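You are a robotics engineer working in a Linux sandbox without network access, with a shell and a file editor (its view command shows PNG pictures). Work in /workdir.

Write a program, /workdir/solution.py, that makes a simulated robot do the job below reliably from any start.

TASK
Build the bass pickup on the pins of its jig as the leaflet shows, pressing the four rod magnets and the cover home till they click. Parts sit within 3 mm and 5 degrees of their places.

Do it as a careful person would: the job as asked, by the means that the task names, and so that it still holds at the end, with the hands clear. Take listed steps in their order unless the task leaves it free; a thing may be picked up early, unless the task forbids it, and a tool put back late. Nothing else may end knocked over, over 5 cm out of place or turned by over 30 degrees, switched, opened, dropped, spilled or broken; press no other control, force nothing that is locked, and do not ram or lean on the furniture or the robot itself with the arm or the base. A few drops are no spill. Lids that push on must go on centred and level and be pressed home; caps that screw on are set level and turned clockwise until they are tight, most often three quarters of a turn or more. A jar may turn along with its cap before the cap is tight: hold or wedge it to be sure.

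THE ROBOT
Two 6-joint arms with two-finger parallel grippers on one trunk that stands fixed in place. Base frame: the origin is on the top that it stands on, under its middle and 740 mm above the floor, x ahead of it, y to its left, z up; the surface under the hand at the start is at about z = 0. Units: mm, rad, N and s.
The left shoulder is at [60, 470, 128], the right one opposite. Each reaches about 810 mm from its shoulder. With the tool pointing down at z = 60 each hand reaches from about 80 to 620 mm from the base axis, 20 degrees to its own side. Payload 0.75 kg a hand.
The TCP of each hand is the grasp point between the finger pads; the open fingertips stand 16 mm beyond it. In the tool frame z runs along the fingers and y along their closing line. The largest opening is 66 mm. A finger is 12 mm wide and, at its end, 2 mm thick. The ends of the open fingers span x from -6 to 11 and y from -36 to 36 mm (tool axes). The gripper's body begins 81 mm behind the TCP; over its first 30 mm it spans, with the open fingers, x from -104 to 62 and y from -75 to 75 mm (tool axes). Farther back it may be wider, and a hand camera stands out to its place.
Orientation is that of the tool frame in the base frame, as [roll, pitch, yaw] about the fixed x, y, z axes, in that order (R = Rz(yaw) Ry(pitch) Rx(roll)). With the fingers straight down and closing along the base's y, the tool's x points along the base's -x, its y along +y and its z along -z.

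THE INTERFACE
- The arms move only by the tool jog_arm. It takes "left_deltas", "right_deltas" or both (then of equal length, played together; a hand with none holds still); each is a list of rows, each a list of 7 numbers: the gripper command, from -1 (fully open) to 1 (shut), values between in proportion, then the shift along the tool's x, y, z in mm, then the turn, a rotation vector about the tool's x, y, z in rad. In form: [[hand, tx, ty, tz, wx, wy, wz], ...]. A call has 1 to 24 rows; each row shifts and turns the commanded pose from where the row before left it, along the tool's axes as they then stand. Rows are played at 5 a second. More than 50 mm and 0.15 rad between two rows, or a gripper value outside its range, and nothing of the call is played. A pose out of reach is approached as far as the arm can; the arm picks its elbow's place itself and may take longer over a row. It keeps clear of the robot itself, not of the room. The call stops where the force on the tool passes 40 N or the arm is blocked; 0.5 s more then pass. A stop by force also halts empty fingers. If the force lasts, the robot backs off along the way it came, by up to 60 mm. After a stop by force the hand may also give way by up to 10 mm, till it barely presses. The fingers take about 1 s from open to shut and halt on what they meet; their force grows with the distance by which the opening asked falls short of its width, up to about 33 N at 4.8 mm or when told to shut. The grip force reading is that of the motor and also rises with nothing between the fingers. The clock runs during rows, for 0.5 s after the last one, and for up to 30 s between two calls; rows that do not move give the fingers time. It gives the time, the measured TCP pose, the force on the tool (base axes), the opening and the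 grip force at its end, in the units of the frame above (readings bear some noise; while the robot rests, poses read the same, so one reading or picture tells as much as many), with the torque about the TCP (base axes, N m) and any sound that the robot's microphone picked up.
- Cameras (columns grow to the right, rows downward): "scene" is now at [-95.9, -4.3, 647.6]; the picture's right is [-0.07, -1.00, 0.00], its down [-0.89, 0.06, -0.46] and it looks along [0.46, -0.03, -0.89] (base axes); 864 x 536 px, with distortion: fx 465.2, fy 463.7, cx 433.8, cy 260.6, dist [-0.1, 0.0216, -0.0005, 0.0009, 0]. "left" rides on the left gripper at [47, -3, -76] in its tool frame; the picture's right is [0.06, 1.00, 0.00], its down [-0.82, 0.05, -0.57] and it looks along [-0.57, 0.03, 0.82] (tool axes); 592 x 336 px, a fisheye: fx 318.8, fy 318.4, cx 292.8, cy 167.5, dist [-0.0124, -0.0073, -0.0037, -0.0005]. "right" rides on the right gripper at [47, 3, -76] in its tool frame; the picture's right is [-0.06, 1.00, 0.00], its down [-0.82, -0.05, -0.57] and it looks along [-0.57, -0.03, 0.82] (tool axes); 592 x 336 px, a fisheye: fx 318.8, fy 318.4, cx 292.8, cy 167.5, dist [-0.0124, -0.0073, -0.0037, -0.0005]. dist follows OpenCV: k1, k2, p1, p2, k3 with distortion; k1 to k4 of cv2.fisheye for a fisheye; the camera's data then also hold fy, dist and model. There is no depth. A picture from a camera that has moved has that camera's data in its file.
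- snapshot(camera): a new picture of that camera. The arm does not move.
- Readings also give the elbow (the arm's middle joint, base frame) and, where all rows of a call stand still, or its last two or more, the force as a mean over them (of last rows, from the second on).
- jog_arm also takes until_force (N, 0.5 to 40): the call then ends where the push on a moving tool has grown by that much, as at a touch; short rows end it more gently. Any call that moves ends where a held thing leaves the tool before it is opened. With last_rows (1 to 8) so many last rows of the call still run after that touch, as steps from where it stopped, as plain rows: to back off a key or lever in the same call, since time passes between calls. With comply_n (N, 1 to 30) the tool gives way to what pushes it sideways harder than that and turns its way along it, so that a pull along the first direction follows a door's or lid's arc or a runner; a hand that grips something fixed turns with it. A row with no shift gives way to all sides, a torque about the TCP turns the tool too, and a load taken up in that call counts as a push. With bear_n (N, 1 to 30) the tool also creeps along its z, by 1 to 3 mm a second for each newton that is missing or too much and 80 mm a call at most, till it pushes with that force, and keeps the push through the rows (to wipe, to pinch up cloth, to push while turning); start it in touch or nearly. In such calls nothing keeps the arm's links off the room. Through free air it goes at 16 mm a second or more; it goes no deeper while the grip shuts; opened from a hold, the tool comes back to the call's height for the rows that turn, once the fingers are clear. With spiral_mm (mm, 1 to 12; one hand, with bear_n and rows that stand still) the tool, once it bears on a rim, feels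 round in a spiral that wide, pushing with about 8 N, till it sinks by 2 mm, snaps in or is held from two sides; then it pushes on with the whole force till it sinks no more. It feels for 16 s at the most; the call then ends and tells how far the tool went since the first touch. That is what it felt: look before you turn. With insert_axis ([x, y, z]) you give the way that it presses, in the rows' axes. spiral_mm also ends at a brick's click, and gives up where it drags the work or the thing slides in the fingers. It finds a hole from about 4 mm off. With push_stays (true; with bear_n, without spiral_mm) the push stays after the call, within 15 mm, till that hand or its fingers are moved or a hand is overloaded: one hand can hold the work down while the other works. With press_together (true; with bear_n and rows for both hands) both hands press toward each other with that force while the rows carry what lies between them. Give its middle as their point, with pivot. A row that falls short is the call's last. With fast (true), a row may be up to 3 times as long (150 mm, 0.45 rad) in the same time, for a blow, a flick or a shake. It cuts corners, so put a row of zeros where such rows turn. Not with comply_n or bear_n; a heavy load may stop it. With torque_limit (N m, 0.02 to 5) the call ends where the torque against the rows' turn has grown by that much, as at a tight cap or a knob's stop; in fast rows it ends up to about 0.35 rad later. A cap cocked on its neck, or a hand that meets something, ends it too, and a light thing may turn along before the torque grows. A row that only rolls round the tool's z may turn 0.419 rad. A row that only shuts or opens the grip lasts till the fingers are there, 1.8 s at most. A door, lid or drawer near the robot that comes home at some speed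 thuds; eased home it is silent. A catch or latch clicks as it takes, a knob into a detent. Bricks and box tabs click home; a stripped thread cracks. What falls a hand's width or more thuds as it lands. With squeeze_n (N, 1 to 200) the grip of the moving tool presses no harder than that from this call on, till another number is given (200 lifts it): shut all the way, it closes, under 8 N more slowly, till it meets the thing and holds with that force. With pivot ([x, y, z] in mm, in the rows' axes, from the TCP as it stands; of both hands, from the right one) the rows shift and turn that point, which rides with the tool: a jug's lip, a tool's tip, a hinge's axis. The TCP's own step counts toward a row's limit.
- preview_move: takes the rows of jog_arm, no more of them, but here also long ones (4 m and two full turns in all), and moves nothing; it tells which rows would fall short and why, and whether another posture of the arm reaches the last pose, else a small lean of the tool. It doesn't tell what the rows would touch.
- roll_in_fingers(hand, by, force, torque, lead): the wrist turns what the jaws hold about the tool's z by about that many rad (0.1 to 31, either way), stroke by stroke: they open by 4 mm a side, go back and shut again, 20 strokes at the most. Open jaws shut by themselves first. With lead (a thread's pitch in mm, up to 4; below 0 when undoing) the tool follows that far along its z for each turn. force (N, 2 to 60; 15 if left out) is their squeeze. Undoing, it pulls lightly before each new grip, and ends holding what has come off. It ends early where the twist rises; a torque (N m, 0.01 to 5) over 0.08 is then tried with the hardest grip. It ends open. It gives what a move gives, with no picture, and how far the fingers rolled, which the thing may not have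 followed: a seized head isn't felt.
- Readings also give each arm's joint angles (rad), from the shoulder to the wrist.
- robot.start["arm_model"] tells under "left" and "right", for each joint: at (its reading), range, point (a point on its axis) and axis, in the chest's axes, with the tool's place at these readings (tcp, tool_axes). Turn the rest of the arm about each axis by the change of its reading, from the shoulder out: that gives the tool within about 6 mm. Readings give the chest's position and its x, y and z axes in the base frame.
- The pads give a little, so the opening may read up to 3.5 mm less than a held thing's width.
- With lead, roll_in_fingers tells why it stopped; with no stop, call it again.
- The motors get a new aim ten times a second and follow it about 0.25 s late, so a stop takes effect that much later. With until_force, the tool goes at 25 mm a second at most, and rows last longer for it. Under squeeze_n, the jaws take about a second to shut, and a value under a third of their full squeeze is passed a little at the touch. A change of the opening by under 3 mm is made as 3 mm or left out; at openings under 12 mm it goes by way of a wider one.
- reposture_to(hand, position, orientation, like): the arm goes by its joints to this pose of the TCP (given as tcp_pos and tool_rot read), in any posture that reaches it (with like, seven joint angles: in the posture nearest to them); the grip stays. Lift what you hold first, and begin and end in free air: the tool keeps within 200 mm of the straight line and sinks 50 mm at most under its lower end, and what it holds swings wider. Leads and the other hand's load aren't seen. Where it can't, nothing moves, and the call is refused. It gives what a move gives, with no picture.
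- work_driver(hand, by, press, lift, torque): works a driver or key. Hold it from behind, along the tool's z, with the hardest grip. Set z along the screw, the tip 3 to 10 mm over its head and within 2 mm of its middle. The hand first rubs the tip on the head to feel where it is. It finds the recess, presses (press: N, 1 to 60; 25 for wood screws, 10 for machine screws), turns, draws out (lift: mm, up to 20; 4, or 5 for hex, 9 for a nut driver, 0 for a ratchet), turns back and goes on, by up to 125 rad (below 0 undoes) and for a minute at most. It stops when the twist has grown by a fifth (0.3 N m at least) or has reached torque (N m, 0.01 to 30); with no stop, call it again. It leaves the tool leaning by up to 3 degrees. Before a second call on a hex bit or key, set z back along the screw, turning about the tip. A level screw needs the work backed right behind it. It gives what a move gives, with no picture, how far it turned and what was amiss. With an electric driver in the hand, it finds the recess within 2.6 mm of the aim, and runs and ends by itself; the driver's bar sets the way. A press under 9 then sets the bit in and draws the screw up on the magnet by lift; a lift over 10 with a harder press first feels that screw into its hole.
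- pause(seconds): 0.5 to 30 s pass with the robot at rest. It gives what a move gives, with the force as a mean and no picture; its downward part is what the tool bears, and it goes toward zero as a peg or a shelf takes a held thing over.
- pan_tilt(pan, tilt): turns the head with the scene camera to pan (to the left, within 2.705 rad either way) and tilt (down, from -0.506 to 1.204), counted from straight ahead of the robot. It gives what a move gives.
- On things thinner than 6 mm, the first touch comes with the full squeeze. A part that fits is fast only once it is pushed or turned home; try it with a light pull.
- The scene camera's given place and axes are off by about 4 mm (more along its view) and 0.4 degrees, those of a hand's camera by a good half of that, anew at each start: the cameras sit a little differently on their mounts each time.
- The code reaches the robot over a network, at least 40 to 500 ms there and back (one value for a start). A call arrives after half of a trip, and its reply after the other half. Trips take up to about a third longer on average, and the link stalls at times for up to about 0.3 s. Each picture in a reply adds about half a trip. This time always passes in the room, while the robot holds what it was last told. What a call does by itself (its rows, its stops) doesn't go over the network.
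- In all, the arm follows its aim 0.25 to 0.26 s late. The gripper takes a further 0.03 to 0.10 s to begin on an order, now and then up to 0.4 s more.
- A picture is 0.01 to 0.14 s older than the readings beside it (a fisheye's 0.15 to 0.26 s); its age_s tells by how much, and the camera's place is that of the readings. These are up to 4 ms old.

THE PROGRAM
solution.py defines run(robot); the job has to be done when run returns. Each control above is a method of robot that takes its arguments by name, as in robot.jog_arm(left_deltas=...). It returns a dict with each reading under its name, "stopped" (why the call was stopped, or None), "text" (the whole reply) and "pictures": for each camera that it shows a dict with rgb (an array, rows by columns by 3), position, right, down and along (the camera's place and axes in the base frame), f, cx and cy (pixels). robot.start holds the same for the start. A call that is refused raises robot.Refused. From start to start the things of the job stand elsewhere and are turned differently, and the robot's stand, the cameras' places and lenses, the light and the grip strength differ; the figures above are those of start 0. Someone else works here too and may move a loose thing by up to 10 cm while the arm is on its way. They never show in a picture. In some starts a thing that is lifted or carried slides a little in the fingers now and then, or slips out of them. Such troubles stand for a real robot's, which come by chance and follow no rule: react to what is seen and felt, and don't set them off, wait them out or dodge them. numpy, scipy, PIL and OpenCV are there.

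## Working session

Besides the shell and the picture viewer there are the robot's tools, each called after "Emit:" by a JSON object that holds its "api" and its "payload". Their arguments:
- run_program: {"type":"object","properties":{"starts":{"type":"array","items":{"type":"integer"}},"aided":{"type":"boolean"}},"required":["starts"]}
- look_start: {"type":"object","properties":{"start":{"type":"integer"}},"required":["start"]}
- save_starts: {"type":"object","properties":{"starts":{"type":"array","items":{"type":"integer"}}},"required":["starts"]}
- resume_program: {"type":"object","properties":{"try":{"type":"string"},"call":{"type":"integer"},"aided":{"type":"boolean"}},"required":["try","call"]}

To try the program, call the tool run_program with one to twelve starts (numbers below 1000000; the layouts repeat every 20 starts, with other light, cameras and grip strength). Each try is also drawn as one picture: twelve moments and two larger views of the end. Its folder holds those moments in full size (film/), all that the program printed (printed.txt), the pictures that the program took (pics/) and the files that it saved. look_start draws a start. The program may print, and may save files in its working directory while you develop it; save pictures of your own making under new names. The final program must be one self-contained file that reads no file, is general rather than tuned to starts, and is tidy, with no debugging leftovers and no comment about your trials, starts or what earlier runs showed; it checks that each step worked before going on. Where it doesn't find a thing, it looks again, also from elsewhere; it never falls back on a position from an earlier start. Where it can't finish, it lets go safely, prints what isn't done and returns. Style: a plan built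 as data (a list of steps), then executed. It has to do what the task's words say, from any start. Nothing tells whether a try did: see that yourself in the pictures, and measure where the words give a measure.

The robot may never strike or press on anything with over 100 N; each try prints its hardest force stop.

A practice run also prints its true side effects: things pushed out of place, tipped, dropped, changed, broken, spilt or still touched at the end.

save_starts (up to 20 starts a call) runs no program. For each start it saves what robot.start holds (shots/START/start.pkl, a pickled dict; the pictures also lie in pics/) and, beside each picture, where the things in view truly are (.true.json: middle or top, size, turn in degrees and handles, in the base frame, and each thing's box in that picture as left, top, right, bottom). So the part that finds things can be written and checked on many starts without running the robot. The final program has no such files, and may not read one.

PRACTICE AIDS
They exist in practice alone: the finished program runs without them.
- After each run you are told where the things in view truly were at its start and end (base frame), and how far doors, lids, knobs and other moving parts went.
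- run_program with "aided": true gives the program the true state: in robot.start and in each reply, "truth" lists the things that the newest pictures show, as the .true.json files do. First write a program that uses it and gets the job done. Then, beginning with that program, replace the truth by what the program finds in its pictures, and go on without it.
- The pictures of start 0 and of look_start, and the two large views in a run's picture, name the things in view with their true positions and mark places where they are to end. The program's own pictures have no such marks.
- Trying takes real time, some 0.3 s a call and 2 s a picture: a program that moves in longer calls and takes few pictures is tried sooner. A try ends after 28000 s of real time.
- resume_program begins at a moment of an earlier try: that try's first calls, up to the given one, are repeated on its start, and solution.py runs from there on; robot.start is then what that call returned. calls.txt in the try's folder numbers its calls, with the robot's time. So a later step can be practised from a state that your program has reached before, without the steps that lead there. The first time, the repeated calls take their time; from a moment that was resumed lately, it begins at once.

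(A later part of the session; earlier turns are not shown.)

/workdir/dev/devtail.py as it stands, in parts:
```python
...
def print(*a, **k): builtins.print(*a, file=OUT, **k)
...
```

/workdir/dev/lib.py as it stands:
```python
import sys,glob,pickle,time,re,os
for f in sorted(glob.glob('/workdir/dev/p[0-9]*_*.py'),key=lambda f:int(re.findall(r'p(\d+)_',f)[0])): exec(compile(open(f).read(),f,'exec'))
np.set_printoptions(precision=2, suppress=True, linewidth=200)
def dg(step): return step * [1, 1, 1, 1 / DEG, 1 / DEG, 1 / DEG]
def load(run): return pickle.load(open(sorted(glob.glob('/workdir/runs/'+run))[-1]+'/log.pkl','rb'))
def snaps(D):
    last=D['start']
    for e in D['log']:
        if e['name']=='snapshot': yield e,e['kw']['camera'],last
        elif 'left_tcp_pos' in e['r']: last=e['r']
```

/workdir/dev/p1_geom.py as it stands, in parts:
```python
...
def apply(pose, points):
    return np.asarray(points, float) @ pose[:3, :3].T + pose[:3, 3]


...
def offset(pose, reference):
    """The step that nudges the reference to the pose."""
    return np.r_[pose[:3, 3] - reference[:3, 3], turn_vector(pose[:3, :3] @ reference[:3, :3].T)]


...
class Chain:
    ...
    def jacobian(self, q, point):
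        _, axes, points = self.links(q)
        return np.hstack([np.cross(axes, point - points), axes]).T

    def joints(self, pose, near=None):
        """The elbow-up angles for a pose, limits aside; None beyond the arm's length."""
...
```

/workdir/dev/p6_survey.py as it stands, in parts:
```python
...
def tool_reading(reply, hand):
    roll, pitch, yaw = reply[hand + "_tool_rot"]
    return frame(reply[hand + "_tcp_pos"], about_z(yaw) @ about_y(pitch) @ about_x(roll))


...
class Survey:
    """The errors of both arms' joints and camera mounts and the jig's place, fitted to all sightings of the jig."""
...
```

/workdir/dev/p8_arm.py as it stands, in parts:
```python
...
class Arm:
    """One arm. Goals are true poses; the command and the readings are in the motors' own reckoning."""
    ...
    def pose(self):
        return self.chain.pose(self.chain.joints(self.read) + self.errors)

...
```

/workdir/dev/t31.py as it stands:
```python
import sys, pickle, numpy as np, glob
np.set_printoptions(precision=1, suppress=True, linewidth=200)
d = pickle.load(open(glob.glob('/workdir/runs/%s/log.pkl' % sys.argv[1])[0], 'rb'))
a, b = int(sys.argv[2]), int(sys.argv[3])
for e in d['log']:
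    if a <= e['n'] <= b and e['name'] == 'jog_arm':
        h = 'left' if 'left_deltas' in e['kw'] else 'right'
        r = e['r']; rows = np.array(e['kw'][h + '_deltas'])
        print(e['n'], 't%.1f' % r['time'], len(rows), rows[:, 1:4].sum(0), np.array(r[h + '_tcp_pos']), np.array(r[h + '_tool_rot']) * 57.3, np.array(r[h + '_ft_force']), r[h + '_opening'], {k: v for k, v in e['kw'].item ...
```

```bash
cd /workdir/dev; cat > t41.py <<'E'
import pickle,sys,glob,numpy as np
np.set_printoptions(precision=1,suppress=True,linewidth=200)
seen=set()
for d in sorted(glob.glob('/workdir/runs/032_*')):
    L=pickle.load(open(d+'/log.pkl','rb'))['log']
    for i,e in enumerate(L):
        if e['name']=='jog_arm' and 'bear_n' in e['kw']:
            h='left' if 'left_deltas' in e['kw'] else 'right'
            r=e['r']; p=L[i-1]
            j=i-1
            while h+'_tcp_pos' not in L[j]['r']: j-=1
            dz=np.array(r[h+'_tcp_pos'])-L[j]['r'][h+'_tcp_pos']
            print(d[-3:],e['n'],'spi' if 'spiral_mm' in e['kw'] else 'push',e['kw']['bear_n'],dz,np.array(r[h+'_ft_force']),'dt%.1f'%(r['time']-L[j]['r']['time']),str(r['stopped'])[:90],r.get('heard'))
E
python3 t41.py | head -120
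```

```text
108 136 spi 9 [-0.4  0.2 -1.2] [-1.9 -3.3  3.3] dt2.2 stopped in row 2 (right hand): it sank and bears again, or is held from two sides; the com snap
108 417 spi 9 [ 0.7 -0.9  1. ] [ 6.5 -1.1 14.8] dt17.3 None None
108 439 spi 9 [-0.3 -0.4 -2.2] [-0.5 -1.5  2.7] dt4.4 stopped in row 2 (right hand): it sank and bears again, or is held from two sides; the com snap
108 549 push 6 [ 0.1  0.3 -3.1] [ 2.7 -5.8  8.3] dt4.5 None None
108 603 push 28 [ 0.2  0.8 -1.5] [-4.9 -6.3 30.4] dt4.4 None snap
109 249 push 9 [ 0.2  0.4 -0.4] [-0.4 -0.5 12.6] dt4.8 None None
109 251 push 12 [ 0.1  0.2 -0.1] [-2.8 -2.5 14.6] dt4.7 None None
109 253 push 15 [ 0.   0.5 -0.1] [-5.2 -5.5 18.9] dt4.8 None None
109 278 push 9 [ 0.9  1.4 -0.1] [-5.4 -5.3 11.2] dt4.8 None None
109 280 push 12 [0.  0.1 0. ] [-6.7 -9.3 15.4] dt4.8 None None
109 282 push 15 [0.1 0.1 0. ] [ -9.2 -13.5  18.2] dt4.8 None None
109 310 push 9 [ 1.   1.  -0.2] [-4.1 -5.  11.4] dt4.8 None None
109 312 push 12 [ 0.   0.5 -0.1] [-6.  -7.1 14.9] dt4.7 None None
109 314 push 15 [ 0.   0.2 -0.1] [ -8.1 -10.2  17.1] dt4.8 None None
109 338 push 9 [ 0.8  1.6 -0.2] [-6.1 -6.7 12.1] dt4.7 None None
109 340 push 12 [0.2 0.1 0. ] [-8.3 -9.9 14.8] dt4.8 None None
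109 342 push 15 [ 0.4 -0.2  0. ] [-10.7 -13.9  18.4] dt4.7 None None
109 462 spi 9 [ 0.9  3.8 -0.3] [ 4.7 -1.9 10. ] dt18.2 None None
109 496 spi 9 [ 0.2  4.7 -0.4] [ 7.4  0.9 10.5] dt17.7 None None
109 515 spi 9 [-0.1 -1.8 -0.5] [ 6.3 -3.  13.9] dt18.1 None None
109 517 push 9 [0.  0.2 0.1] [ 2.6 -2.2 12. ] dt4.9 None None
109 543 spi 9 [ 4.6 -2.  -0.8] [ 4.7 -1.9 13.4] dt18.1 None None
110 439 push 6 [ 0.5  0.3 -0.2] [ 4.3 -7.5 10.5] dt4.2 None None
110 441 push 9 [-0.9 -0.2 -4. ] [ 2.1 -2.1 10.4] dt4.1 None None
110 500 push 28 [-0.3 -0.5 -1.2] [-4.2 -9.6 30.6] dt4.2 None snap
111 187 push 9 [-0.2 -0.1 -1. ] [-3.4 -6.8 11.7] dt4.7 None snap
111 242 spi 9 [-0.1 -0.4 -1.9] [ 0.7 -0.3  2.3] dt6.6 stopped in row 2 (right hand): it sank and bears again, or is held from two sides; the com snap
111 327 spi 9 [ 0.1 -0.6 -1.7] [1.  0.9 1.9] dt4.3 stopped in row 2 (right hand): it sank and bears again, or is held from two sides; the com snap
111 433 spi 6 [-1.   1.6 -6.9] [ 6.3 -8.1 16.3] dt18.8 None None
111 492 push 28 [-0.1 -0.5 -1.2] [-3.4 -7.  31.4] dt4.8 None snap
112 78 spi 6 [-0.2  0.5 -7. ] [ 2.9 -4.3  4.9] dt4.1 stopped in row 2 (left hand): it sank and bears again, or is held from two sides; the comm None
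112 126 spi 9 [ 0.3  1.1 -2.5] [-1.2  0.7  0.8] dt4.8 stopped in row 2 (left hand): it sank and bears again, or is held from two sides; the comm snap
112 317 spi 9 [ 0.1 -1.  -1.9] [-3.5 -3.5 -0.8] dt5.7 stopped in row 2 (right hand): it sank and bears again, or is held from two sides; the com snap
112 515 push 6 [-0.2  0.  -0.1] [ 1.9 -4.8  8.7] dt4.4 None None
112 572 push 28 [ 0.3  0.9 -2.5] [-3.6 -8.5 29.4] dt4.4 None snap
113 195 push 9 [ 0.2  0.4 -0.2] [ -8.6 -11.3  12. ] dt4.2 None None
113 197 push 12 [0.4 0.3 0.1] [ -8.1 -12.   14.5] dt4.2 None None
113 199 push 15 [ 0.   0.2 -0.1] [-10.5 -14.5  16.6] dt4.2 None None
113 228 push 9 [ 0.3 -0.1 -0.2] [ -8.2 -10.4  11.5] dt4.2 None None
113 230 push 12 [0.  0.1 0. ] [ -8.9 -11.7  14.5] dt4.2 None None
113 232 push 15 [0.1 0.1 0. ] [-11.6 -14.6  17.2] dt4.2 None None
113 256 push 9 [ 0.4  0.3 -0.1] [ -9.9 -12.7  12.2] dt4.2 None None
113 258 push 12 [ 0.   0.  -0.1] [ -9.7 -12.9  14.2] dt4.3 None None
113 260 push 15 [0.1 0.1 0. ] [-10.8 -15.3  17.2] dt4.2 None None
113 286 push 9 [ 0.1  0.  -0.1] [-1.7 -3.6 12. ] dt4.2 None None
113 288 push 12 [0.1 0.  0. ] [-2.7 -5.9 13.5] dt4.2 None None
113 290 push 15 [0.1 0.  0. ] [-4.6 -9.2 17.3] dt4.3 None None
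113 383 spi 9 [-0.1 -0.4 -1.8] [-0.1 -2.7  3.5] dt4.2 stopped in row 2 (right hand): it sank and bears again, or is held from two sides; the com snap
113 738 push 28 [-0.2 -0.2 -1.7] [-4.6 -6.6 31.1] dt4.6 None snap
114 87 spi 6 [-1.1  1.2 -7.6] [ 10.2 -19.6   9.9] dt18.5 None None
114 135 spi 9 [-0.5 -0.7 -2. ] [-2.9 -1.3  0.4] dt6.3 stopped in row 2 (right hand): it sank and bears again, or is held from two sides; the com snap
114 196 spi 9 [ 2.7 -3.9 -6. ] [0.2 0.3 0.3] dt14.5 stopped in row 2 (right hand): it sank and bears again, or is held from two sides; the com None
114 227 push 9 [ 0.1 -0.2 -0.5] [-2.2 -2.  12.2] dt4.3 None None
114 229 push 12 [ 0.3  0.  -0.1] [-3.2 -4.9 14.9] dt4.4 None None
114 231 push 15 [0.3 0.6 0. ] [-5.2 -8.1 17.8] dt4.3 None None
114 264 push 9 [ 1.   1.3 -1.3] [ 0.2 -4.5 11.6] dt4.3 None snap
114 440 spi 9 [-0.5 -0.4 -5. ] [-1.1 -1.8  0.7] dt9.5 stopped in row 2 (right hand): it sank and bears again, or is held from two sides; the com snap
114 585 spi 6 [-0.8  1.7 -6. ] [-0.1 -0.1  0.6] dt10.3 stopped in row 2 (left hand): it sank and bears again, or is held from two sides; the comm None
114 640 push 28 [-0.5 -0.5 -1.1] [-4.9 -9.7 31.2] dt4.5 None snap
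115 131 spi 9 [-0.2 -0.8 -2.1] [-1.6  0.2  0.9] dt4.9 stopped in row 2 (right hand): it sank and bears again, or is held from two sides; the com snap
115 214 spi 9 [ 1.   0.2 -1.5] [-2.1 -1.8  0.6] dt2.1 stopped in row 2 (right hand): it sank and bears again, or is held from two sides; the com snap
115 479 push 6 [0.1 0.  0. ] [  4.4 -10.4  11. ] dt4.2 None None
115 534 push 28 [-0.1 -0.1 -2.1] [-3.1 -9.7 31.7] dt4.3 None snap
116 82 spi 6 [-0.1  0.  -6. ] [ 3.8 -5.8  4.9] dt8.2 stopped in row 2 (left hand): it sank and bears again, or is held from two sides; the comm None
116 315 push 9 [ 0.2  0.1 -0.9] [-2.5 -9.8 11.3] dt4.5 None snap
116 506 push 6 [ 0.  -0.4 -2. ] [ 0.5 -0.5  5.7] dt4.5 None None
116 571 push 28 [-0.1 -0.2 -1.7] [-1.9 -8.2 31.2] dt4.5 None snap
117 70 spi 6 [ 0.6 -2.2 -8.2] [-3.   4.  -1.3] dt5.7 stopped in row 2 (left hand): it sank and bears again, or is held from two sides; the comm None
121 485 push 6 [ 0.2 -0.4 -3.5] [ 2.5 -4.8 10.3] dt4.5 None None
121 608 push 28 [-0.3 -0.9 -2.5] [-6.4 17.2 30.1] dt4.5 None pop, snap
121 635 push 30 [-0.1  0.1 -0.1] [ -4.7 -10.8  34.5] dt3.8 None None
121 644 push 12 [  0.3   1.1 -11. ] [ 0.5 -1.2 16. ] dt3.9 None None
121 663 push 12 [ 0.3  0.5 -0.1] [ -6.9 -14.2  16.1] dt3.9 None None
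121 681 push 12 [0.1 0.3 0. ] [ 0.3  1.6 14.6] dt3.9 None None
121 700 push 12 [0.1 0.1 0. ] [ 0.8  1.3 15.6] dt3.9 None None
```

```bash
cd /workdir/dev; cat > t42.py <<'E'
from lib import *
np.set_printoptions(precision=1,suppress=True,linewidth=200)
once=0
for d in sorted(glob.glob('/workdir/runs/032_*')):
    D=pickle.load(open(d+'/log.pkl','rb')); L=D['log']; S=Survey(D['start'])
    def est(r,h):
        c=S.chains[h]; read=tool_reading(r,h); q=c.joints(read)
        rates=c.jacobian(q,apply(read,[0,0,-c.hand]))
        F=np.array(r.get(h+'_mean force',r[h+'_ft_force']))
        t=-rates.T@np.r_[F/1000,r[h+'_wrist_torque']]
        return c.pose(q+t*Arm.LEAD_PER_TORQUE),read
    for i,e in enumerate(L):
        if e['name']=='jog_arm' and 'bear_n' in e['kw'] and not e['r']['stopped']:
            h='left' if 'left_deltas' in e['kw'] else 'right'
            j=i-1
            while h+'_tcp_pos' not in L[j]['r']: j-=1
            (a,ra),(b,rb)=est(L[j]['r'],h),est(e['r'],h)
            if e['kw']['bear_n']==28 and not once: print(e['r']['text']); once=1
            if e['kw']['bear_n']>20 or 'spiral_mm' in e['kw']:
                print(d[-3:],e['n'],'spi' if 'spiral_mm' in e['kw'] else 'push',e['kw']['bear_n'],'dcmd',dg(offset(b,a)),'lead',dg(offset(b,rb)),'axis',a[:3,:3]@e['kw']['insert_axis']*25)
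E
python3 t42.py
```

```text
108 417 spi 9 dcmd [ 1.   0.3 -0.5  1.1  0.7 -5.3] lead [ -3.6   2.2 -10.3   0.7   3.8  -1.8] axis [ -0.8  -0.8 -25. ]
time: 827.0
left_tcp_pos: [281.7, 472.6, 282.4]
left_tool_rot: [-3.116, 0.194, -3.137]
left_ft_force: [0.9, -0.2, 1.1]
left_mean force: [1.01, -0.16, 0.03]
left_wrist_torque: [0.0, -0.01, 0.02]
left_opening: 65.9
left_grip_force: 0.1
left_joint angles: [-0.04, -0.562, 0.0, 1.915, 0.033, 1.595, -0.035]
left_elbow: [-49.0, 465.9, 413.8]
right_tcp_pos: [319.7, -12.5, 50.7]
right_tool_rot: [-3.106, -0.002, -1.564]
right_ft_force: [-4.9, -6.3, 30.4]
right_mean force: [-2.04, -2.16, 25.5]
right_wrist_torque: [-0.67, 0.43, -0.01]
right_opening: 31.0
right_grip_force: 32.8
right_joint angles: [1.066, 0.67, 0.0, 1.157, -0.033, 1.3, -0.503]
right_elbow: [172.0, -266.1, 325.8]
right joints allow a turn about the tool's z of: [3.491, -2.443]
chest position: [-0.2, -0.0, 128.0]
chest axes: [[1.0, 0.0, 0.0003], [0.0, 1.0, 0.0], [-0.0003, 0.0, 1.0]]
head pan, tilt: [0.0, 1.051]
heard: snap
108 603 push 28 dcmd [-11.3 -21.2 -79.5  -6.    3.5  -0.1] lead [-13.8 -28.5 -92.4  -9.6   5.2  -0.1] axis [  0.6  -1.  -25. ]
109 462 spi 9 dcmd [ -6.1  -1.2 -16.7  -0.5   0.5  -2.3] lead [ -9.5  -5.8 -30.4  -2.5   3.1   0.1] axis [ -0.1   0.1 -25. ]
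109 496 spi 9 dcmd [ -5.2   0.6 -11.1  -0.5   0.7  -1.6] lead [-10.9  -5.7 -31.7  -2.6   3.2   0.1] axis [ -0.4  -0.1 -25. ]
109 515 spi 9 dcmd [ -4.3  -4.9 -15.1   0.    0.9  -2.1] lead [ -9.6  -6.8 -31.1  -2.6   3.2  -0.1] axis [ -0.3  -0.  -25. ]
109 543 spi 9 dcmd [  0.5  -6.  -13.6  -0.    1.2  -1.1] lead [ -9.4  -6.6 -31.4  -2.5   3.2  -0.1] axis [ -0.3  -0.1 -25. ]
110 500 push 28 dcmd [-11.2 -24.4 -79.8  -7.    3.    0. ] lead [ -14.2  -32.4 -109.1  -11.3    4.9   -0.1] axis [ -0.7  -0.5 -25. ]
111 433 spi 6 dcmd [ -2.8   4.8 -30.1   0.8   0.3  -0.3] lead [ -4.2   7.7 -34.2   3.5   1.7  -0.1] axis [ -1.2   0.4 -25. ]
111 492 push 28 dcmd [-11.4 -19.8 -63.7  -5.1   2.9  -0.1] lead [ -18.2  -30.3 -100.3  -10.5    6.1    0. ] axis [ -1.7  -1.6 -24.9]
112 572 push 28 dcmd [-10.3 -23.8 -87.4  -7.2   2.9   0. ] lead [-12.5 -29.5 -98.4 -10.5   4.3   0. ] axis [ -0.6  -0.1 -25. ]
113 738 push 28 dcmd [-16.6 -22.7 -73.4  -6.1   4.4   0.1] lead [-22.2 -27.8 -92.9  -9.6   7.2   0.3] axis [ -1.6  -1.7 -24.9]
114 87 spi 6 dcmd [ -0.6   2.2 -10.7  -1.4  -0.5   0.6] lead [ -4.3   8.4 -34.1   3.2   2.    0.2] axis [ -1.5   0.1 -25. ]
114 640 push 28 dcmd [-11.2 -16.7 -54.2  -4.6   2.6   0.1] lead [ -21.1  -30.  -104.2  -10.8    6.5    0.2] axis [ -2.6  -1.4 -24.8]
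115 534 push 28 dcmd [-12.9 -22.2 -76.   -6.9   3.3  -0. ] lead [-15.6 -27.8 -89.1 -10.    4.8   0.2] axis [ -1.4   0.1 -25. ]
116 571 push 28 dcmd [-14.8 -20.7 -72.4  -5.7   3.4  -0. ] lead [-19.1 -27.7 -96.4 -10.1   5.9   0.4] axis [ -2.   -1.2 -24.9]
121 608 push 28 dcmd [ -11.3   30.  -101.1    8.5    3.2   -0.3] lead [ -11.9   34.4 -113.8   11.6    4.3   -0. ] axis [  1.4   0.7 -25. ]
121 635 push 30 dcmd [-11.1 -21.  -62.1  -6.2   3.2   0. ] lead [-16.  -28.9 -87.5 -10.5   5.4   0.2] axis [ -0.5  -0.3 -25. ]
```

```bash
cd /workdir/dev; python3 t31.py 032_start108 598 612; python3 t31.py 032_start108 547 556;  python3 t31.py 032_start112 570 580; python3 t31.py 032_start121 633 648; python3 t31.py 032_start109 247 262
```

```text
598 t818.9 3 [-0.8  0.3  0.5] [319.5 -13.2  54.4] [-178.8   -1.9  -89.7] [-5.  -9.   0.4] 31.0 {}  
599 t820.1 3 [-0.7 -0.4  0.6] [319.6 -13.1  54.3] [-178.8   -1.8  -89.7] [-4.5 -7.9  0.2] 31.0 {}  
600 t821.4 3 [-0.7 -0.1  1.9] [320.  -12.1  52.8] [-178.8   -1.9  -89.7] [ -6.  -10.6   0.7] 31.0 {}  
601 t822.6 3 [ 4.4  1.1 -5.3] [319.5 -13.3  52.2] [-178.8   -1.9  -89.6] [ 6.8 12.5  5.5] 31.0 {}  
603 t827.0 16 [0. 0. 0.] [319.7 -12.5  50.7] [-178.    -0.1  -89.6] [-4.9 -6.3 30.4] 31.0 {'bear_n': 28} snap 
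604 t828.1 2 [0. 0. 0.] [319.7 -12.5  50.7] [-178.    -0.1  -89.6] [-5.3 -5.2 29.8] 31.0 {}  
605 t830.9 6 [0. 0. 0.] [319.2 -12.4  50.8] [-178.3    0.   -89.6] [0.4 0.7 0.1] 42.0 {}  
606 t832.2 3 [ -3.6  -3.7 -34.9] [321.2 -10.9  57. ] [-177.9    0.   -89.6] [-5.6 -9.2 -1.8] 42.0 {}  
607 t833.4 3 [ -0.8  -1.9 -41.9] [321.5 -12.8  79.3] [-178.    -0.7  -90. ] [-0.1  0.5 -3.9] 65.9 {}  
610 t839.0 21 [ 407.  -307.7 -217. ] [ 286.9 -472.2  283.8] [ 178.5   10.7 -179.9] [ 5.6 -1.   3.8] 65.9 {}  
547 t754.4 3 [-2.5  0.7 -0.8] [322.5 -16.1  56.2] [-178.9    0.   -90.9] [ 5.  -8.5  4.2] 24.9 {}  
549 t758.9 16 [0. 0. 0.] [322.6 -15.8  53.1] [-178.8   -0.2  -90.9] [ 2.7 -5.8  8.3] 24.9 {'bear_n': 6}  
551 t760.4 2 [0. 0. 0.] [322.6 -15.8  53.1] [-178.8   -0.2  -90.9] [ 2.7 -5.6  8.8] 24.9 {}  
552 t762.9 6 [0. 0. 0.] [322.1 -16.   53.1] [-178.9   -0.2  -90.9] [ 0.2 -0.1  0.4] 35.9 {}  
553 t764.1 3 [  3.2  -2.2 -33.2] [321.9 -15.2  60.3] [-179.1    0.2  -90.9] [-2.   1.7 -4.6] 35.9 {}  
554 t765.4 3 [ -0.2   0.4 -33.2] [321.4 -14.3  94.3] [-179.1    0.2  -90.8] [-1.3  2.1 -5.3] 65.9 {}  
570 t779.8 3 [ 3.3  1.3 -4.7] [268.3  37.1  51.8] [178.6  -1.4 -93.5] [ 5.8 13.4  4. ] 30.9 {}  
572 t784.2 16 [0. 0. 0.] [268.6  38.   49.3] [179.2   0.3 -93.5] [-3.6 -8.5 29.4] 30.9 {'bear_n': 28} snap 
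573 t785.3 2 [0. 0. 0.] [268.6  38.1  49.2] [179.3   0.4 -93.5] [-4.2 -9.1 28.9] 30.9 {}  
574 t787.3 6 [0. 0. 0.] [268.5  38.9  27. ] [179.1  -0.5 -93.5] [-0.6 -0.2  9. ] 41.7 {}  
575 t788.6 3 [ -5.1  -1.1 -37.1] [268.9  40.   35.4] [179.1  -0.6 -93.5] [-0.7 -1.  -4. ] 41.9 {}  
576 t789.9 3 [ -0.6   0.4 -33.7] [268.7  39.4  66.3] [179.1  -0.8 -93.4] [ 0.  -0.4 -4.7] 65.9 {}  
578 t791.4 2 [ 2.7  0.7 15.9] [268.5  38.8  67.1] [179.1  -0.9 -93.4] [-2.  -3.7 -1.2] 65.9 {}  
579 t793.3 6 [0. 0. 0.] [268.7  38.9  67.3] [179.1  -0.9 -93.4] [-1.2 -2.  -1.3] 65.9 {}  
580 t794.5 3 [ -1.6   0.1 -21.6] [268.9  39.   78.3] [179.   -1.1 -93.4] [-1.5 -3.8 -3.8] 65.9 {}  
633 t912.0 3 [-1.8  2.8  3.6] [270.5 -63.4  65.2] [178.6  -0.1 178.8] [-4.8 -8.6  1.3] 0.0 {}  
634 t913.3 3 [ 2.  -3.3  1.4] [270.6 -62.5  65.1] [178.3   0.1 178.8] [ 3.8  4.7 10.8] 0.0 {}  
635 t917.1 16 [0. 0. 0.] [270.5 -62.4  65. ] [176.9   0.7 178.7] [ -4.7 -10.8  34.5] 0.0 {'bear_n': 30}  
636 t918.7 4 [ -1.8   5.6 -58.5] [268.7 -62.   83.9] [178.6  -0.5 178.7] [-0.5 -1.9 -4.5] 0.0 {}  
638 t923.4 19 [ -34.4 -396.9 -221.3] [ 288.  -472.7  281.8] [ 178.7   11.  -179.9] [5.9 1.  3.6] 66.0 {}  
640 t927.6 17 [ 34.3 366.7 204.4] [274.5 -97.  108.2] [178.7   0.2 178.4] [-3.8 -9.2 -1.4] 66.0 {}  
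642 t931.2 7 [0. 0. 0.] [274.4 -95.4 108.7] [178.5   0.3 178.4] [-4.  -6.7 -1.1] 0.0 {}  
643 t932.3 2 [ 7.5 -1.4 36.3] [269.7 -92.9  77.5] [177.9   0.2 178.5] [1.5 2.2 5.1] 0.0 {}  
644 t936.2 16 [0. 0. 0.] [270.  -91.8  66.5] [177.6   0.4 178.4] [ 0.5 -1.2 16. ] 0.0 {'bear_n': 12}  
645 t937.7 4 [ -1.6   4.9 -57.9] [268.5 -93.7  99.5] [178.6  -0.4 178.5] [-0.3 -1.9 -5.2] 0.0 {}  
647 t942.0 17 [ -34.8 -366.2 -201.8] [ 288.1 -469.8  282.5] [178.6  11.  179.7] [6.3 0.  4. ] 65.6 {}  
247 t407.1 3 [-7.2 -4.   0.9] [372.5 -72.4  48.5] [178.  -56.4  92.5] [2.7 3.5 6.5] 8.1 {}  
249 t411.9 16 [0. 0. 0.] [372.7 -72.   48.1] [177.3 -56.9  93.1] [-0.4 -0.5 12.6] 8.1 {'bear_n': 9}  
251 t416.6 16 [0. 0. 0.] [372.8 -71.8  48. ] [176.6 -57.2  93.8] [-2.8 -2.5 14.6] 8.1 {'bear_n': 12}  
253 t421.4 16 [0. 0. 0.] [372.8 -71.3  47.9] [176.  -57.4  94.5] [-5.2 -5.5 18.9] 8.1 {'bear_n': 15}  
255 t423.5 2 [-1.1 -1.3  0.5] [372.8 -71.2  47.9] [175.7 -57.5  94.7] [-4.8 -7.6 19.7] 8.1 {}  
256 t424.8 2 [ 7.8  5.3 -2.2] [372.9 -71.1  48. ] [176.9 -56.9  94. ] [-12.2 -12.   16.4] 8.1 {}  
257 t426.0 2 [-1.9 -2.3 -1.5] [372.9 -71.1  48. ] [176.5 -57.   94.4] [-3.1 -3.6 15.2] 8.1 {}  
258 t427.3 2 [ 1.   0.5 -0.4] [372.9 -71.1  48. ] [176.6 -57.   94.2] [-3.9 -4.8 14.1] 8.1 {}  
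259 t428.5 2 [10.9  6.1 -4.9] [373.1 -71.   48.2] [178.8 -56.   92.6] [-9.2 -5.3  6.4] 8.1 {}  
260 t429.8 2 [16.6  1.2 -9.5] [373.3 -71.9  48.4] [-178.4  -54.5   90.2] [-2.6  0.7 -3. ] 8.1 {}  
262 t431.8 2 [ 7.5 -5.3 -9.7] [372.1 -75.4  61.3] [179.3 -55.4  91.5] [ 7.   5.7 -4.1] 8.1 {}  
```

```bash
cd /workdir/dev; cp ../solution.py old/sol032.py; cat > ../solution.py <<'E'
import numpy as np
np.set_printoptions(precision=1, suppress=True, linewidth=200)
def run(robot):
    h='right' if robot.start['right_opening']<60 else 'left'
    def show(t,r): print(t,'t%.1f'%r['time'],np.array(r[h+'_tcp_pos']),np.array(r[h+'_tool_rot'])*57.3,np.array(r[h+'_ft_force']),r[h+'_opening'],r.get('stopped'),r.get('heard'))
    def jog(t,rows,**k): r=robot.jog_arm(**{h+'_deltas':rows},**k); show(t,r); return r
    show('start',robot.start)
    jog('up',[[1,0,0,-3,0,0,0]]*12,until_force=0.5)
    jog('rest',[[1,0,0,0,0,0,0]]*2)
    g=1-2*42/66
    jog('open',[[g,0,0,0,0,0,0]]*6)
    jog('up20',[[g,0,0,-10,0,0,0]]*2)
    jog('up20',[[g,0,0,-10,0,0,0]]*2)
    jog('up20',[[g,0,0,-10,0,0,0]]*2)
E
```

```text
(no output)
```

Emit:
{"api": "resume_program", "payload": {"try": "032_start112", "call": 572, "aided": true}}

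```text
start 112: the program ran to its end; ended at 792 s after 6 calls; force stops 0; side effects: none; picture: runs/033_start112/film.png
truly, at the start (base frame, mm): long bobbin plate middle [131.0, 275.0, 17.0], turned -75.0 degrees; copper coil middle [140.0, 20.0, 6.0], turned 6.0 degrees; short bobbin plate middle [208.0, 296.0, 17.0], turned -75.0 degrees; rod magnet middle [263.0, -108.0, 5.0], turned 130.0 degrees; rod magnet middle [158.0, -281.0, 5.0], turned -72.0 degrees; rod magnet middle [60.0, -151.0, 5.0], turned -172.0 degrees; rod magnet middle [277.0, -163.0, 5.0], turned -21.0 degrees; oval pickup cover middle [332.0, -78.0, 8.0], turned 51.0 degrees; leaflet middle [515.0, -15.0, 133.0], turned -83.0 degrees; magnet rack middle [239.0, -224.0, 7.0], turned -96.0 degrees; ribbed parts board middle [170.0, 285.0, 8.0], turned -75.0 degrees
truly, at the end (base frame, mm): long bobbin plate middle [270.0, 30.0, 31.0], turned -90.0 degrees; copper coil middle [270.0, 31.0, 38.0], turned -90.0 degrees; short bobbin plate middle [271.0, 31.0, 44.0], turned -89.0 degrees; rod magnet middle [270.0, 59.0, 40.0], turned 60.0 degrees; rod magnet middle [270.0, 40.0, 40.0], turned -35.0 degrees; rod magnet middle [270.0, 21.0, 40.0], turned -48.0 degrees; rod magnet middle [270.0, 2.0, 40.0], turned -15.0 degrees; oval pickup cover middle [270.0, 30.0, 40.0], turned 90.0 degrees; leaflet middle [515.0, -15.0, 133.0], turned -83.0 degrees; magnet rack middle [238.0, -224.0, 7.0], turned -95.0 degrees; ribbed parts board middle [170.0, 285.0, 8.0], turned -75.0 degrees
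start t784.2 [268.5  37.8  49.6] [179.2   0.3 -93.5] [-4.4 -8.5 28.6] 30.9 None snap
up t785.0 [268.3  37.8  49.8] [179.2   0.3 -93.5] [-0.8 -0.1  1.8] 30.9 stopped in row 1 (right hand): the force on the tool changed by as much as was asked; the commanded pose now lies on the row's line, as far along as the tool got None
rest t786.1 [268.3  37.7  49.8] [179.2   0.3 -93.5] [-0.1  0.8  0.9] 30.9 None None
open t788.1 [268.4  37.7  49.8] [179.2   0.3 -93.5] [-0.8 -0.3  0.6] 41.9 None None
up20 t789.3 [267.8  36.   59.9] [178.9  -0.6 -93.5] [-1.5 -5.9 -4.3] 41.9 None None
up20 t790.3 [268.1  36.   75.4] [178.8  -0.9 -93.4] [-1.6 -3.2 -4.5] 41.9 None None
up20 t791.4 [268.3  36.3  94.5] [178.7  -1.1 -93.4] [-1.7 -3.  -4.4] 41.9 None None
```

```bash
cd /workdir/dev; sed -n '/SEAT magnet/,$p' /workdir/runs/032_start109/out.txt | cut -c1-170 | sed 's/  */ /g' | head -150
```

```text
#123 SEAT magnet right h7 l-35 r0.0 a-4 g14 e0 cost 0.9 at [486. -50. 5.]
 s #125 magnet m0.60 [-3. 0. -0.1 -1.7]
 s #127 magnet m0.64 [-0.4 -0.1 0.3 -0.2]
 t True 12 [-2. 2. -2. -0.8 -1.2 -0.2] F[-1.8 1.9 13.2]
 s #140 magnet m0.42 [-0.6 0. 0.7 -0. ]
 g 8.1 [ 3.3 -0. 16. ]
 a #148 [-1.4 2.5 33.9 0.6 -0.2 0.1] m0.80 slid [-0. 0. 0. 0.1] jig m0.80 [-1. -1.4 0.9]
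 a #151 [-0.1 0.5 9.5 0.1 0.2 -0.1] m0.79 slid [0. 0. 0. 0.] jig m0.67 [-1.1 -1.4 1.2]
 #176 {'heard': 'snap'}
 t True 26 [-0.4 0.4 -0.4 0.3 0.4 -0.1] F[-0.1 0.7 5.3]
 s #182 magnet m0.70 [ 0.3 -0.1 0. 0. ]
 c True
done: magnet 1 pressed into the long plate
#193 SEAT magnet right h52 l-35 r0.0 a-4 g14 e0 cost 1.4 at [452. -90. 5.]
 s #195 magnet m0.58 [-2.3 -1.2 -0. -3.8]
 s #197 magnet m0.62 [-0.2 0.1 0.2 -0.3]
 t True 11 [-2.7 -0.4 -1.3 -0.4 -0.2 -0.1] F[-8.2 -8.3 7.3]
 s #209 magnet m0.65 [-0.2 -0.3 0.5 -0.1]
 g 8.1 [ 5.8 -0. 14.5]
 a #217 [-1. 1.1 32.1 0.4 -0.4 -0. ] m0.68 slid [-0.1 0. -0.1 -0.1] jig m0.74 [-1.1 -1.3 1.3]
 a #220 [ 0.5 -0.2 9.4 -0.2 -0.3 -0.3] m0.67 slid [ 0. 0. -0. -0.1] jig m0.70 [-1. -1.5 1.3]
 t True 27 [-0.8 1.1 1.4 0.1 0.3 -0.4] F[1.9 2.7 6.1]
 a #248 [-0.8 0.8 1.2 0.2 0.3 -0.4] m0.59 slid [ 0. 0. -0. 0.] jig m0.66 [-0.8 -1.5 1.5]
 p 9 F[-0.5 -0.8 11.5]
 a #250 [-1.4 1.1 0.9 0.6 0.9 -0.3] m0.62 slid [ 0. -0. -0. -0.] jig m0.68 [-1. -1.8 1.4]
 p 12 F[-1.9 -2.6 14.2]
 a #252 [-1.5 1.1 0.8 1. 1.3 -0.3] m0.59 slid [ 0. -0. -0. -0.] jig m0.67 [-1.1 -1.7 1.5]
 p 15 F[-5.3 -6. 17.6]
 a #254 [-2. 1.1 0.7 1.3 1.5 -0.1] m0.58 slid [ 0. -0. -0. -0.] jig m0.58 [-1.1 -1.8 1.6]
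 t False 3 [-0.2 0. -2.9 -0.2 -0.4 0.4]
 t False 3 [ 0.6 0.7 -5.8 -2.8 -2.9 0.1]
 a #261 [-1.4 1.5 0.9 -1.5 -1.2 0.2] m0.62 slid [ 0. 0. -0. 0.] jig m0.58 [-0.7 -1.7 1.5]
 a #264 [ 1. -0.1 9.8 -0.2 -0. -0.2] m0.66 slid [ 0. 0. -0. -0.] jig m0.67 [-0.9 -1.6 1.7]
 t True 12 [-0.4 0.5 0.9 0.3 0.7 0.2] F[-4.6 -3.9 6.9]
 a #277 [-0.8 0.6 1.1 0.3 0.7 0.1] m0.59 slid [ 0. -0. -0. 0.] jig m0.66 [-1. -1.9 1.5]
 p 9 F[-6.7 -6.4 11.3]
 a #279 [-1.9 1.2 0.8 0.6 1.2 0.2] m0.61 slid [-0. -0. -0. -0.] jig m0.64 [-0.9 -1.7 1.7]
 p 12 F[-6.9 -9.4 14.3]
 a #281 [-1.9 1.3 0.8 0.8 1.3 0.4] m0.61 slid [ 0. 0. -0. -0.] jig m0.64 [-1. -1.7 1.8]
 p 15 F[ -8.8 -12.6 17.4]
 a #283 [-2. 1.3 0.9 1. 1.5 0.6] m0.59 slid [ 0. 0. 0. -0.1] jig m0.64 [-1. -1.6 1.8]
 t False 3 [-0.1 0.1 -2.9 -0.5 -0.4 0.1]
 t False 3 [ 0.1 0.4 -5.8 -2.3 -1.9 -0.1]
 a #290 [-2. 1.6 1.1 -1.3 -0.4 0.5] m0.62 slid [ 0. 0. -0. -0.] jig m0.63 [-0.9 -1.6 1.8]
 a #293 [ 1. 0.1 10.3 -0. -0.1 -0.1] m0.68 slid [-0. -0. -0. -0.1] jig m0.69 [-1. -1.7 1.8]
 t True 15 [-0.6 0.5 1.1 -0.2 0.1 0.1] F[-3.9 -3.1 6.8]
 a #309 [-0.7 0.6 1. -0.2 0. 0.1] m0.59 slid [ 0. -0. 0. -0.] jig m0.65 [-1. -1.8 1.9]
 p 9 F[-4.5 -4.7 11.2]
 a #311 [-1.8 1.3 0.9 0.2 0.5 0.2] m0.62 slid [ 0. -0. -0. -0.] jig m0.67 [-0.8 -1.9 1.8]
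 p 12 F[-6.4 -7.4 14.2]
 a #313 [-2.2 1.3 0.8 0.4 0.7 0.4] m0.64 slid [-0. -0. -0. -0.] jig m0.64 [-0.9 -1.8 1.9]
 p 15 F[ -8. -10.9 17.5]
 a #315 [-2.3 1.3 0.7 0.7 1. 0.7] m0.58 slid [ 0. 0. -0. -0.] jig m0.62 [-1. -1.7 2. ]
 t False 3 [-0.1 0.2 -3. -0.5 -0.4 -0. ]
 t False 3 [ 0.7 0.4 -5.6 -2.7 -2.3 -0.2]
 a #322 [-1.5 1.4 1.2 -2. -1.3 0.5] m0.59 slid [-0. 0. -0. 0.] jig m0.63 [-0.8 -1.6 1.9]
 a #325 [ 0.4 0.5 10. 0.2 -0.1 -0.1] m0.67 slid [-0. 0. -0. -0.1] jig m0.68 [-1.1 -1.6 1.8]
 t True 11 [-0.6 0.4 0.9 0.4 0.4 0. ] F[-5.6 -3.5 5.4]
 a #337 [-1. 0.4 1. 0.3 0.4 0. ] m0.64 slid [ 0. -0. 0. 0.] jig m0.67 [-1.1 -1.9 1.7]
 p 9 F[-7. -6.8 11. ]
 a #339 [-2.4 1. 0.7 0.5 1. 0.2] m0.60 slid [ 0. -0. -0. 0.] jig m0.64 [-1. -1.7 2. ]
 p 12 F[-7.6 -9.7 14.2]
 a #341 [-2.5 1.1 0.7 0.7 1.1 0.4] m0.61 slid [ 0. -0. -0. -0.] jig m0.64 [-1. -1.7 2. ]
 p 15 F[-10.6 -13.2 17.4]
 a #343 [-2.2 1.3 0.8 0.8 1.5 0.8] m0.58 slid [ 0. 0. -0. -0.] jig m0.64 [-1. -1.6 2. ]
 t False 3 [-0.1 0.1 -3. -0.4 -0.5 0.2]
 t False 3 [ 0.5 0.6 -5.5 -2.4 -2.3 0.2]
magnet 2 pressed into the long plate: the magnet does not go into its seat
 t True 2 [-0.2 0.7 -0.5 -0.2 -0.1 -0.6]
 t True 1 [-0.2 0.1 0.4 -0.2 -0.1 -0.6]
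 t True 1 [-0.1 0.2 -0.3 -0. -0.1 -0.5]
 t True 2 [-0.1 0.5 -0.3 -0.1 -0.2 -0.7]
 t True 2 [ 0.1 0.3 -0.6 0. -0.2 -0.7]
 t True 4 [ 4.8 0.3 -1.8 -0.2 -0.3 -0.1] F[6.5 9.3 7.4]
#381 SEAT magnet right h60 l-35 r0.0 a-4 g14 e0 cost 0.9 at [440. 86. 5.]
 s #384 magnet m0.52 [-0.4 3.8 0.3 -2.8]
 s #386 magnet m0.46 [ 0. 0.6 -0.4 0.9]
 t True 4 [-3. 0.1 -4. 0.5 -0.1 0.6] F[5.4 8.2 4.9]
 s #391 magnet m0.37 [-0.1 -0.3 0.4 0. ]
magnet 2 pressed into the long plate: the fingers did not get round the magnet
#404 SEAT magnet right h60 l-35 r0.0 a-4 g14 e0 cost 0.9 at [440. 86. 5.]
 s #407 magnet m0.61 [-1.4 3. 0. -0.4]
 s #409 magnet m0.43 [ 0. -0.2 0.1 -0. ]
 t True 5 [-3.6 0.1 -3.6 0.3 -0.9 -0.1] F[3.5 4.5 7.6]
 s #415 magnet m0.23 [0. 0. 0. 0.]
magnet 2 pressed into the long plate: the magnet is not where it was
#428 SEAT magnet right h60 l-35 r0.0 a-4 g14 e0 cost 0.9 at [440. 86. 5.]
 s #431 magnet m0.56 [-1.2 3.7 0.1 0.2]
 s #433 magnet m0.46 [ 0. -0.3 0.3 -0.1]
 t True 9 [-3.6 -0.2 -2.9 0.1 -0.6 0.1] F[2.5 2.8 7.4]
 s #443 magnet m0.43 [-0.2 -0.4 0.7 0. ]
 g 8.1 [ 6.3 -0. 16. ]
 l #451 m0.69 slid [ 0.8 0. -2.4 -0.8]
 a #451 [ 0.7 1.1 35.5 0.1 -0.8 0. ] m0.69 slid [ 0.8 0. -2.4 -0.8] jig m0.66 [-1.7 -0.6 0.3]
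 a #454 [ 0.2 0.2 9.6 -0.1 -0. 0.1] m0.70 slid [ 0. 0. -0. -0.] jig m0.57 [-1.6 -0.6 0.3]
 t True 6 [-0.2 0.4 3.5 -0.2 0.1 -0.3] F[-3.7 -4. 5.8]
 a #461 [-0.1 0.3 3.5 -0.1 0.1 -0.3] m0.62 slid [-0. 0. -0. -0.] jig m0.70 [-1.5 -0.6 0.3]
 #462 {' first touch': [0.0, 2.8, -0.6]}
 a #463 [-3.5 1.5 3.3 0.9 1.4 -2.6] m0.59 slid [ 0. -0. 0. 0.] jig m0.69 [-1.6 -0.5 0.3]
 t False 3 [-1.2 -3. -2.4 -0.4 -1. 1.9]
 t False 3 [-0.9 -1.7 -5.8 -1.3 -1.5 2.5]
 a #470 [-4.4 -0.3 3.5 -0.4 -0.2 -0. ] m0.61 slid [-0. -0. -0. -0.] jig m0.54 [-1.5 -0.3 0.3]
 a #473 [-0.1 -0.4 10.8 0.1 0.1 -0.1] m0.70 slid [ 0. -0. 0. 0.] jig m0.60 [-1.5 -0.4 0.3]
 t True 21 [-0.3 0.9 3.6 0.5 0.8 -0.3] F[-3.2 -4.7 8.3]
 a #495 [-0.2 0.8 3.6 0.5 0.9 -0.3] m0.61 slid [ 0. -0. -0. -0.] jig m0.65 [-1.5 -0.3 0.3]
 #496 {' first touch': [-0.1, 4.3, -0.5]}
 a #497 [-4.6 1.3 3.2 0.8 1.6 -1.8] m0.62 slid [0. 0. 0. 0.] jig m0.69 [-1.6 -0.2 0.4]
 t False 3 [ 0.2 -0.3 -2.8 0.1 -0.8 1. ]
 t False 3 [ 0.2 -0.2 -5.3 -0.9 -1.6 1.9]
 a #504 [-4.5 1.2 3.9 -0.1 0. 0.2] m0.62 slid [0. 0. 0. 0.] jig m0.67 [-1.5 -0.2 0.4]
 a #507 [ 0.6 0.5 9.8 0.4 -0.2 -0. ] m0.68 slid [-0. -0. -0. -0.] jig m0.68 [-1.6 -0.4 0.3]
 t True 6 [-0.7 0.9 3.6 1.1 0.6 -0.2] F[0.5 1. 5.9]
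 a #514 [-0.7 0.9 3.6 1.1 0.6 -0.2] m0.57 slid [ 0. -0. -0. 0.] jig m0.68 [-1.5 -0.4 0.3]
 #515 {' first touch': [-0.1, -1.9, -0.8]}
 a #516 [ 1.2 1.2 3.2 1.4 1.9 -2. ] m0.58 slid [ 0. -0. 0. 0.] jig m0.68 [-1.8 -0.5 0.3]
 p 9 F[ 2.8 -1.7 11.4]
 a #518 [ 1. 1.1 3.2 1.6 1.5 -1.6] m0.58 slid [ 0. 0. -0. -0.] jig m0.68 [-1.7 -0.4 0.3]
 t False 3 [-0.1 -0.1 -2.9 -0.1 -0.7 0.6]
 t False 3 [ 0.3 -2.3 -4.8 -1.8 -2.3 1.3]
 a #525 [ 1. -1.5 4.4 -0.1 -0.9 -0.3] m0.64 slid [ 0. 0. 0. -0.] jig m0.68 [-1.3 -0.4 0.3]
 a #528 [-2.6 -1.3 10.4 0.1 -0.1 -0.3] m0.66 slid [-0. -0. -0. -0.1] jig m0.71 [-1.5 -0.5 0.2]
 t True 13 [-0.5 0.3 4. 0.2 0.2 -0.4] F[-2. -1.9 7.2]
 a #542 [-0.2 0.1 3.7 0.3 0.2 -0.5] m0.60 slid [ 0. 0. -0. -0.] jig m0.66 [-1.3 -0.3 0.4]
 #543 {' first touch': [4.7, -2.0, -0.7]}
 a #544 [ 1.7 4.7 3.1 0.4 1.3 -1.2] m0.62 slid [ 0. -0. -0. 0.] jig m0.61 [-1.4 -0.4 0.5]
 t False 3 [-0.3 -0. -2.9 -0.3 -1.2 0.6]
 t False 3 [-0.5 -0. -5.8 -0.4 -1.6 0.7]
magnet 2 pressed into the long plate: the magnet does not go into its seat
 t False 3 [-0.2 0.1 -2.8 -0.4 -0.5 0. ]
 t False 3 [-1.5 2.1 -3.3 -1.6 -1.8 -0.1]
 t True 2 [-0.2 0.3 -0.5 -1.1 -1.3 0. ]
 t True 2 [ 0. -0.1 0.2 -1. -1.2 -0. ]
 t True 2 [-0.4 0.2 -0.9 -0.7 -1. -0.1]
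 t True 3 [ 4.8 -0.8 -2.2 -0.1 -0.8 -0.2] F[ 4.7 4.5 11.1]
#584 SEAT magnet right h60 l-35 r0.0 a-4 g14 e0 cost 0.9 at [442. 86. 5.]
 s #587 magnet m0.46 [-1.7 2. -0.1 -1.4]
 s #589 magnet m0.31 [-0.2 -0.1 0.3 -0. ]
 t True 4 [-3. -0.5 -3.8 0.3 -0.9 -0.4] F[-2.2 -4.3 5.1]
 s #594 magnet m0.29 [-0.2 -0.3 0.5 0.1]
magnet 2 pressed into the long plate: the fingers did not get round the magnet
#607 SEAT magnet right h60 l-35 r0.0 a-4 g14 e0 cost 0.9 at [442. 86. 5.]
 s #610 magnet m0.54 [-1.1 3.1 0.1 1.9]
 s #612 magnet m0.55 [-0.2 -0.2 0.3 -0.3]
 t True 3 [-2.2 1. -3.7 -0.3 -0.8 -0.2] F[1.3 2.4 7. ]
 s #616 magnet m0.30 [-0.1 -0.1 0.2 -0.1]
magnet 2 pressed into the long plate: the fingers did not get round the magnet
#629 SEAT magnet right h60 l-35 r0.0 a-4 g14 e0 cost 0.9 at [442. 86. 5.]
 s #632 magnet m0.49 [-2. 2.3 -0.2 -3.2]
 s #634 magnet m0.44 [-0.1 -0.6 0.6 0. ]
 t True 7 [-3.3 -0.1 -3.3 0.2 -0.8 -0.1] F[ -9. -13.4 4.9]
```

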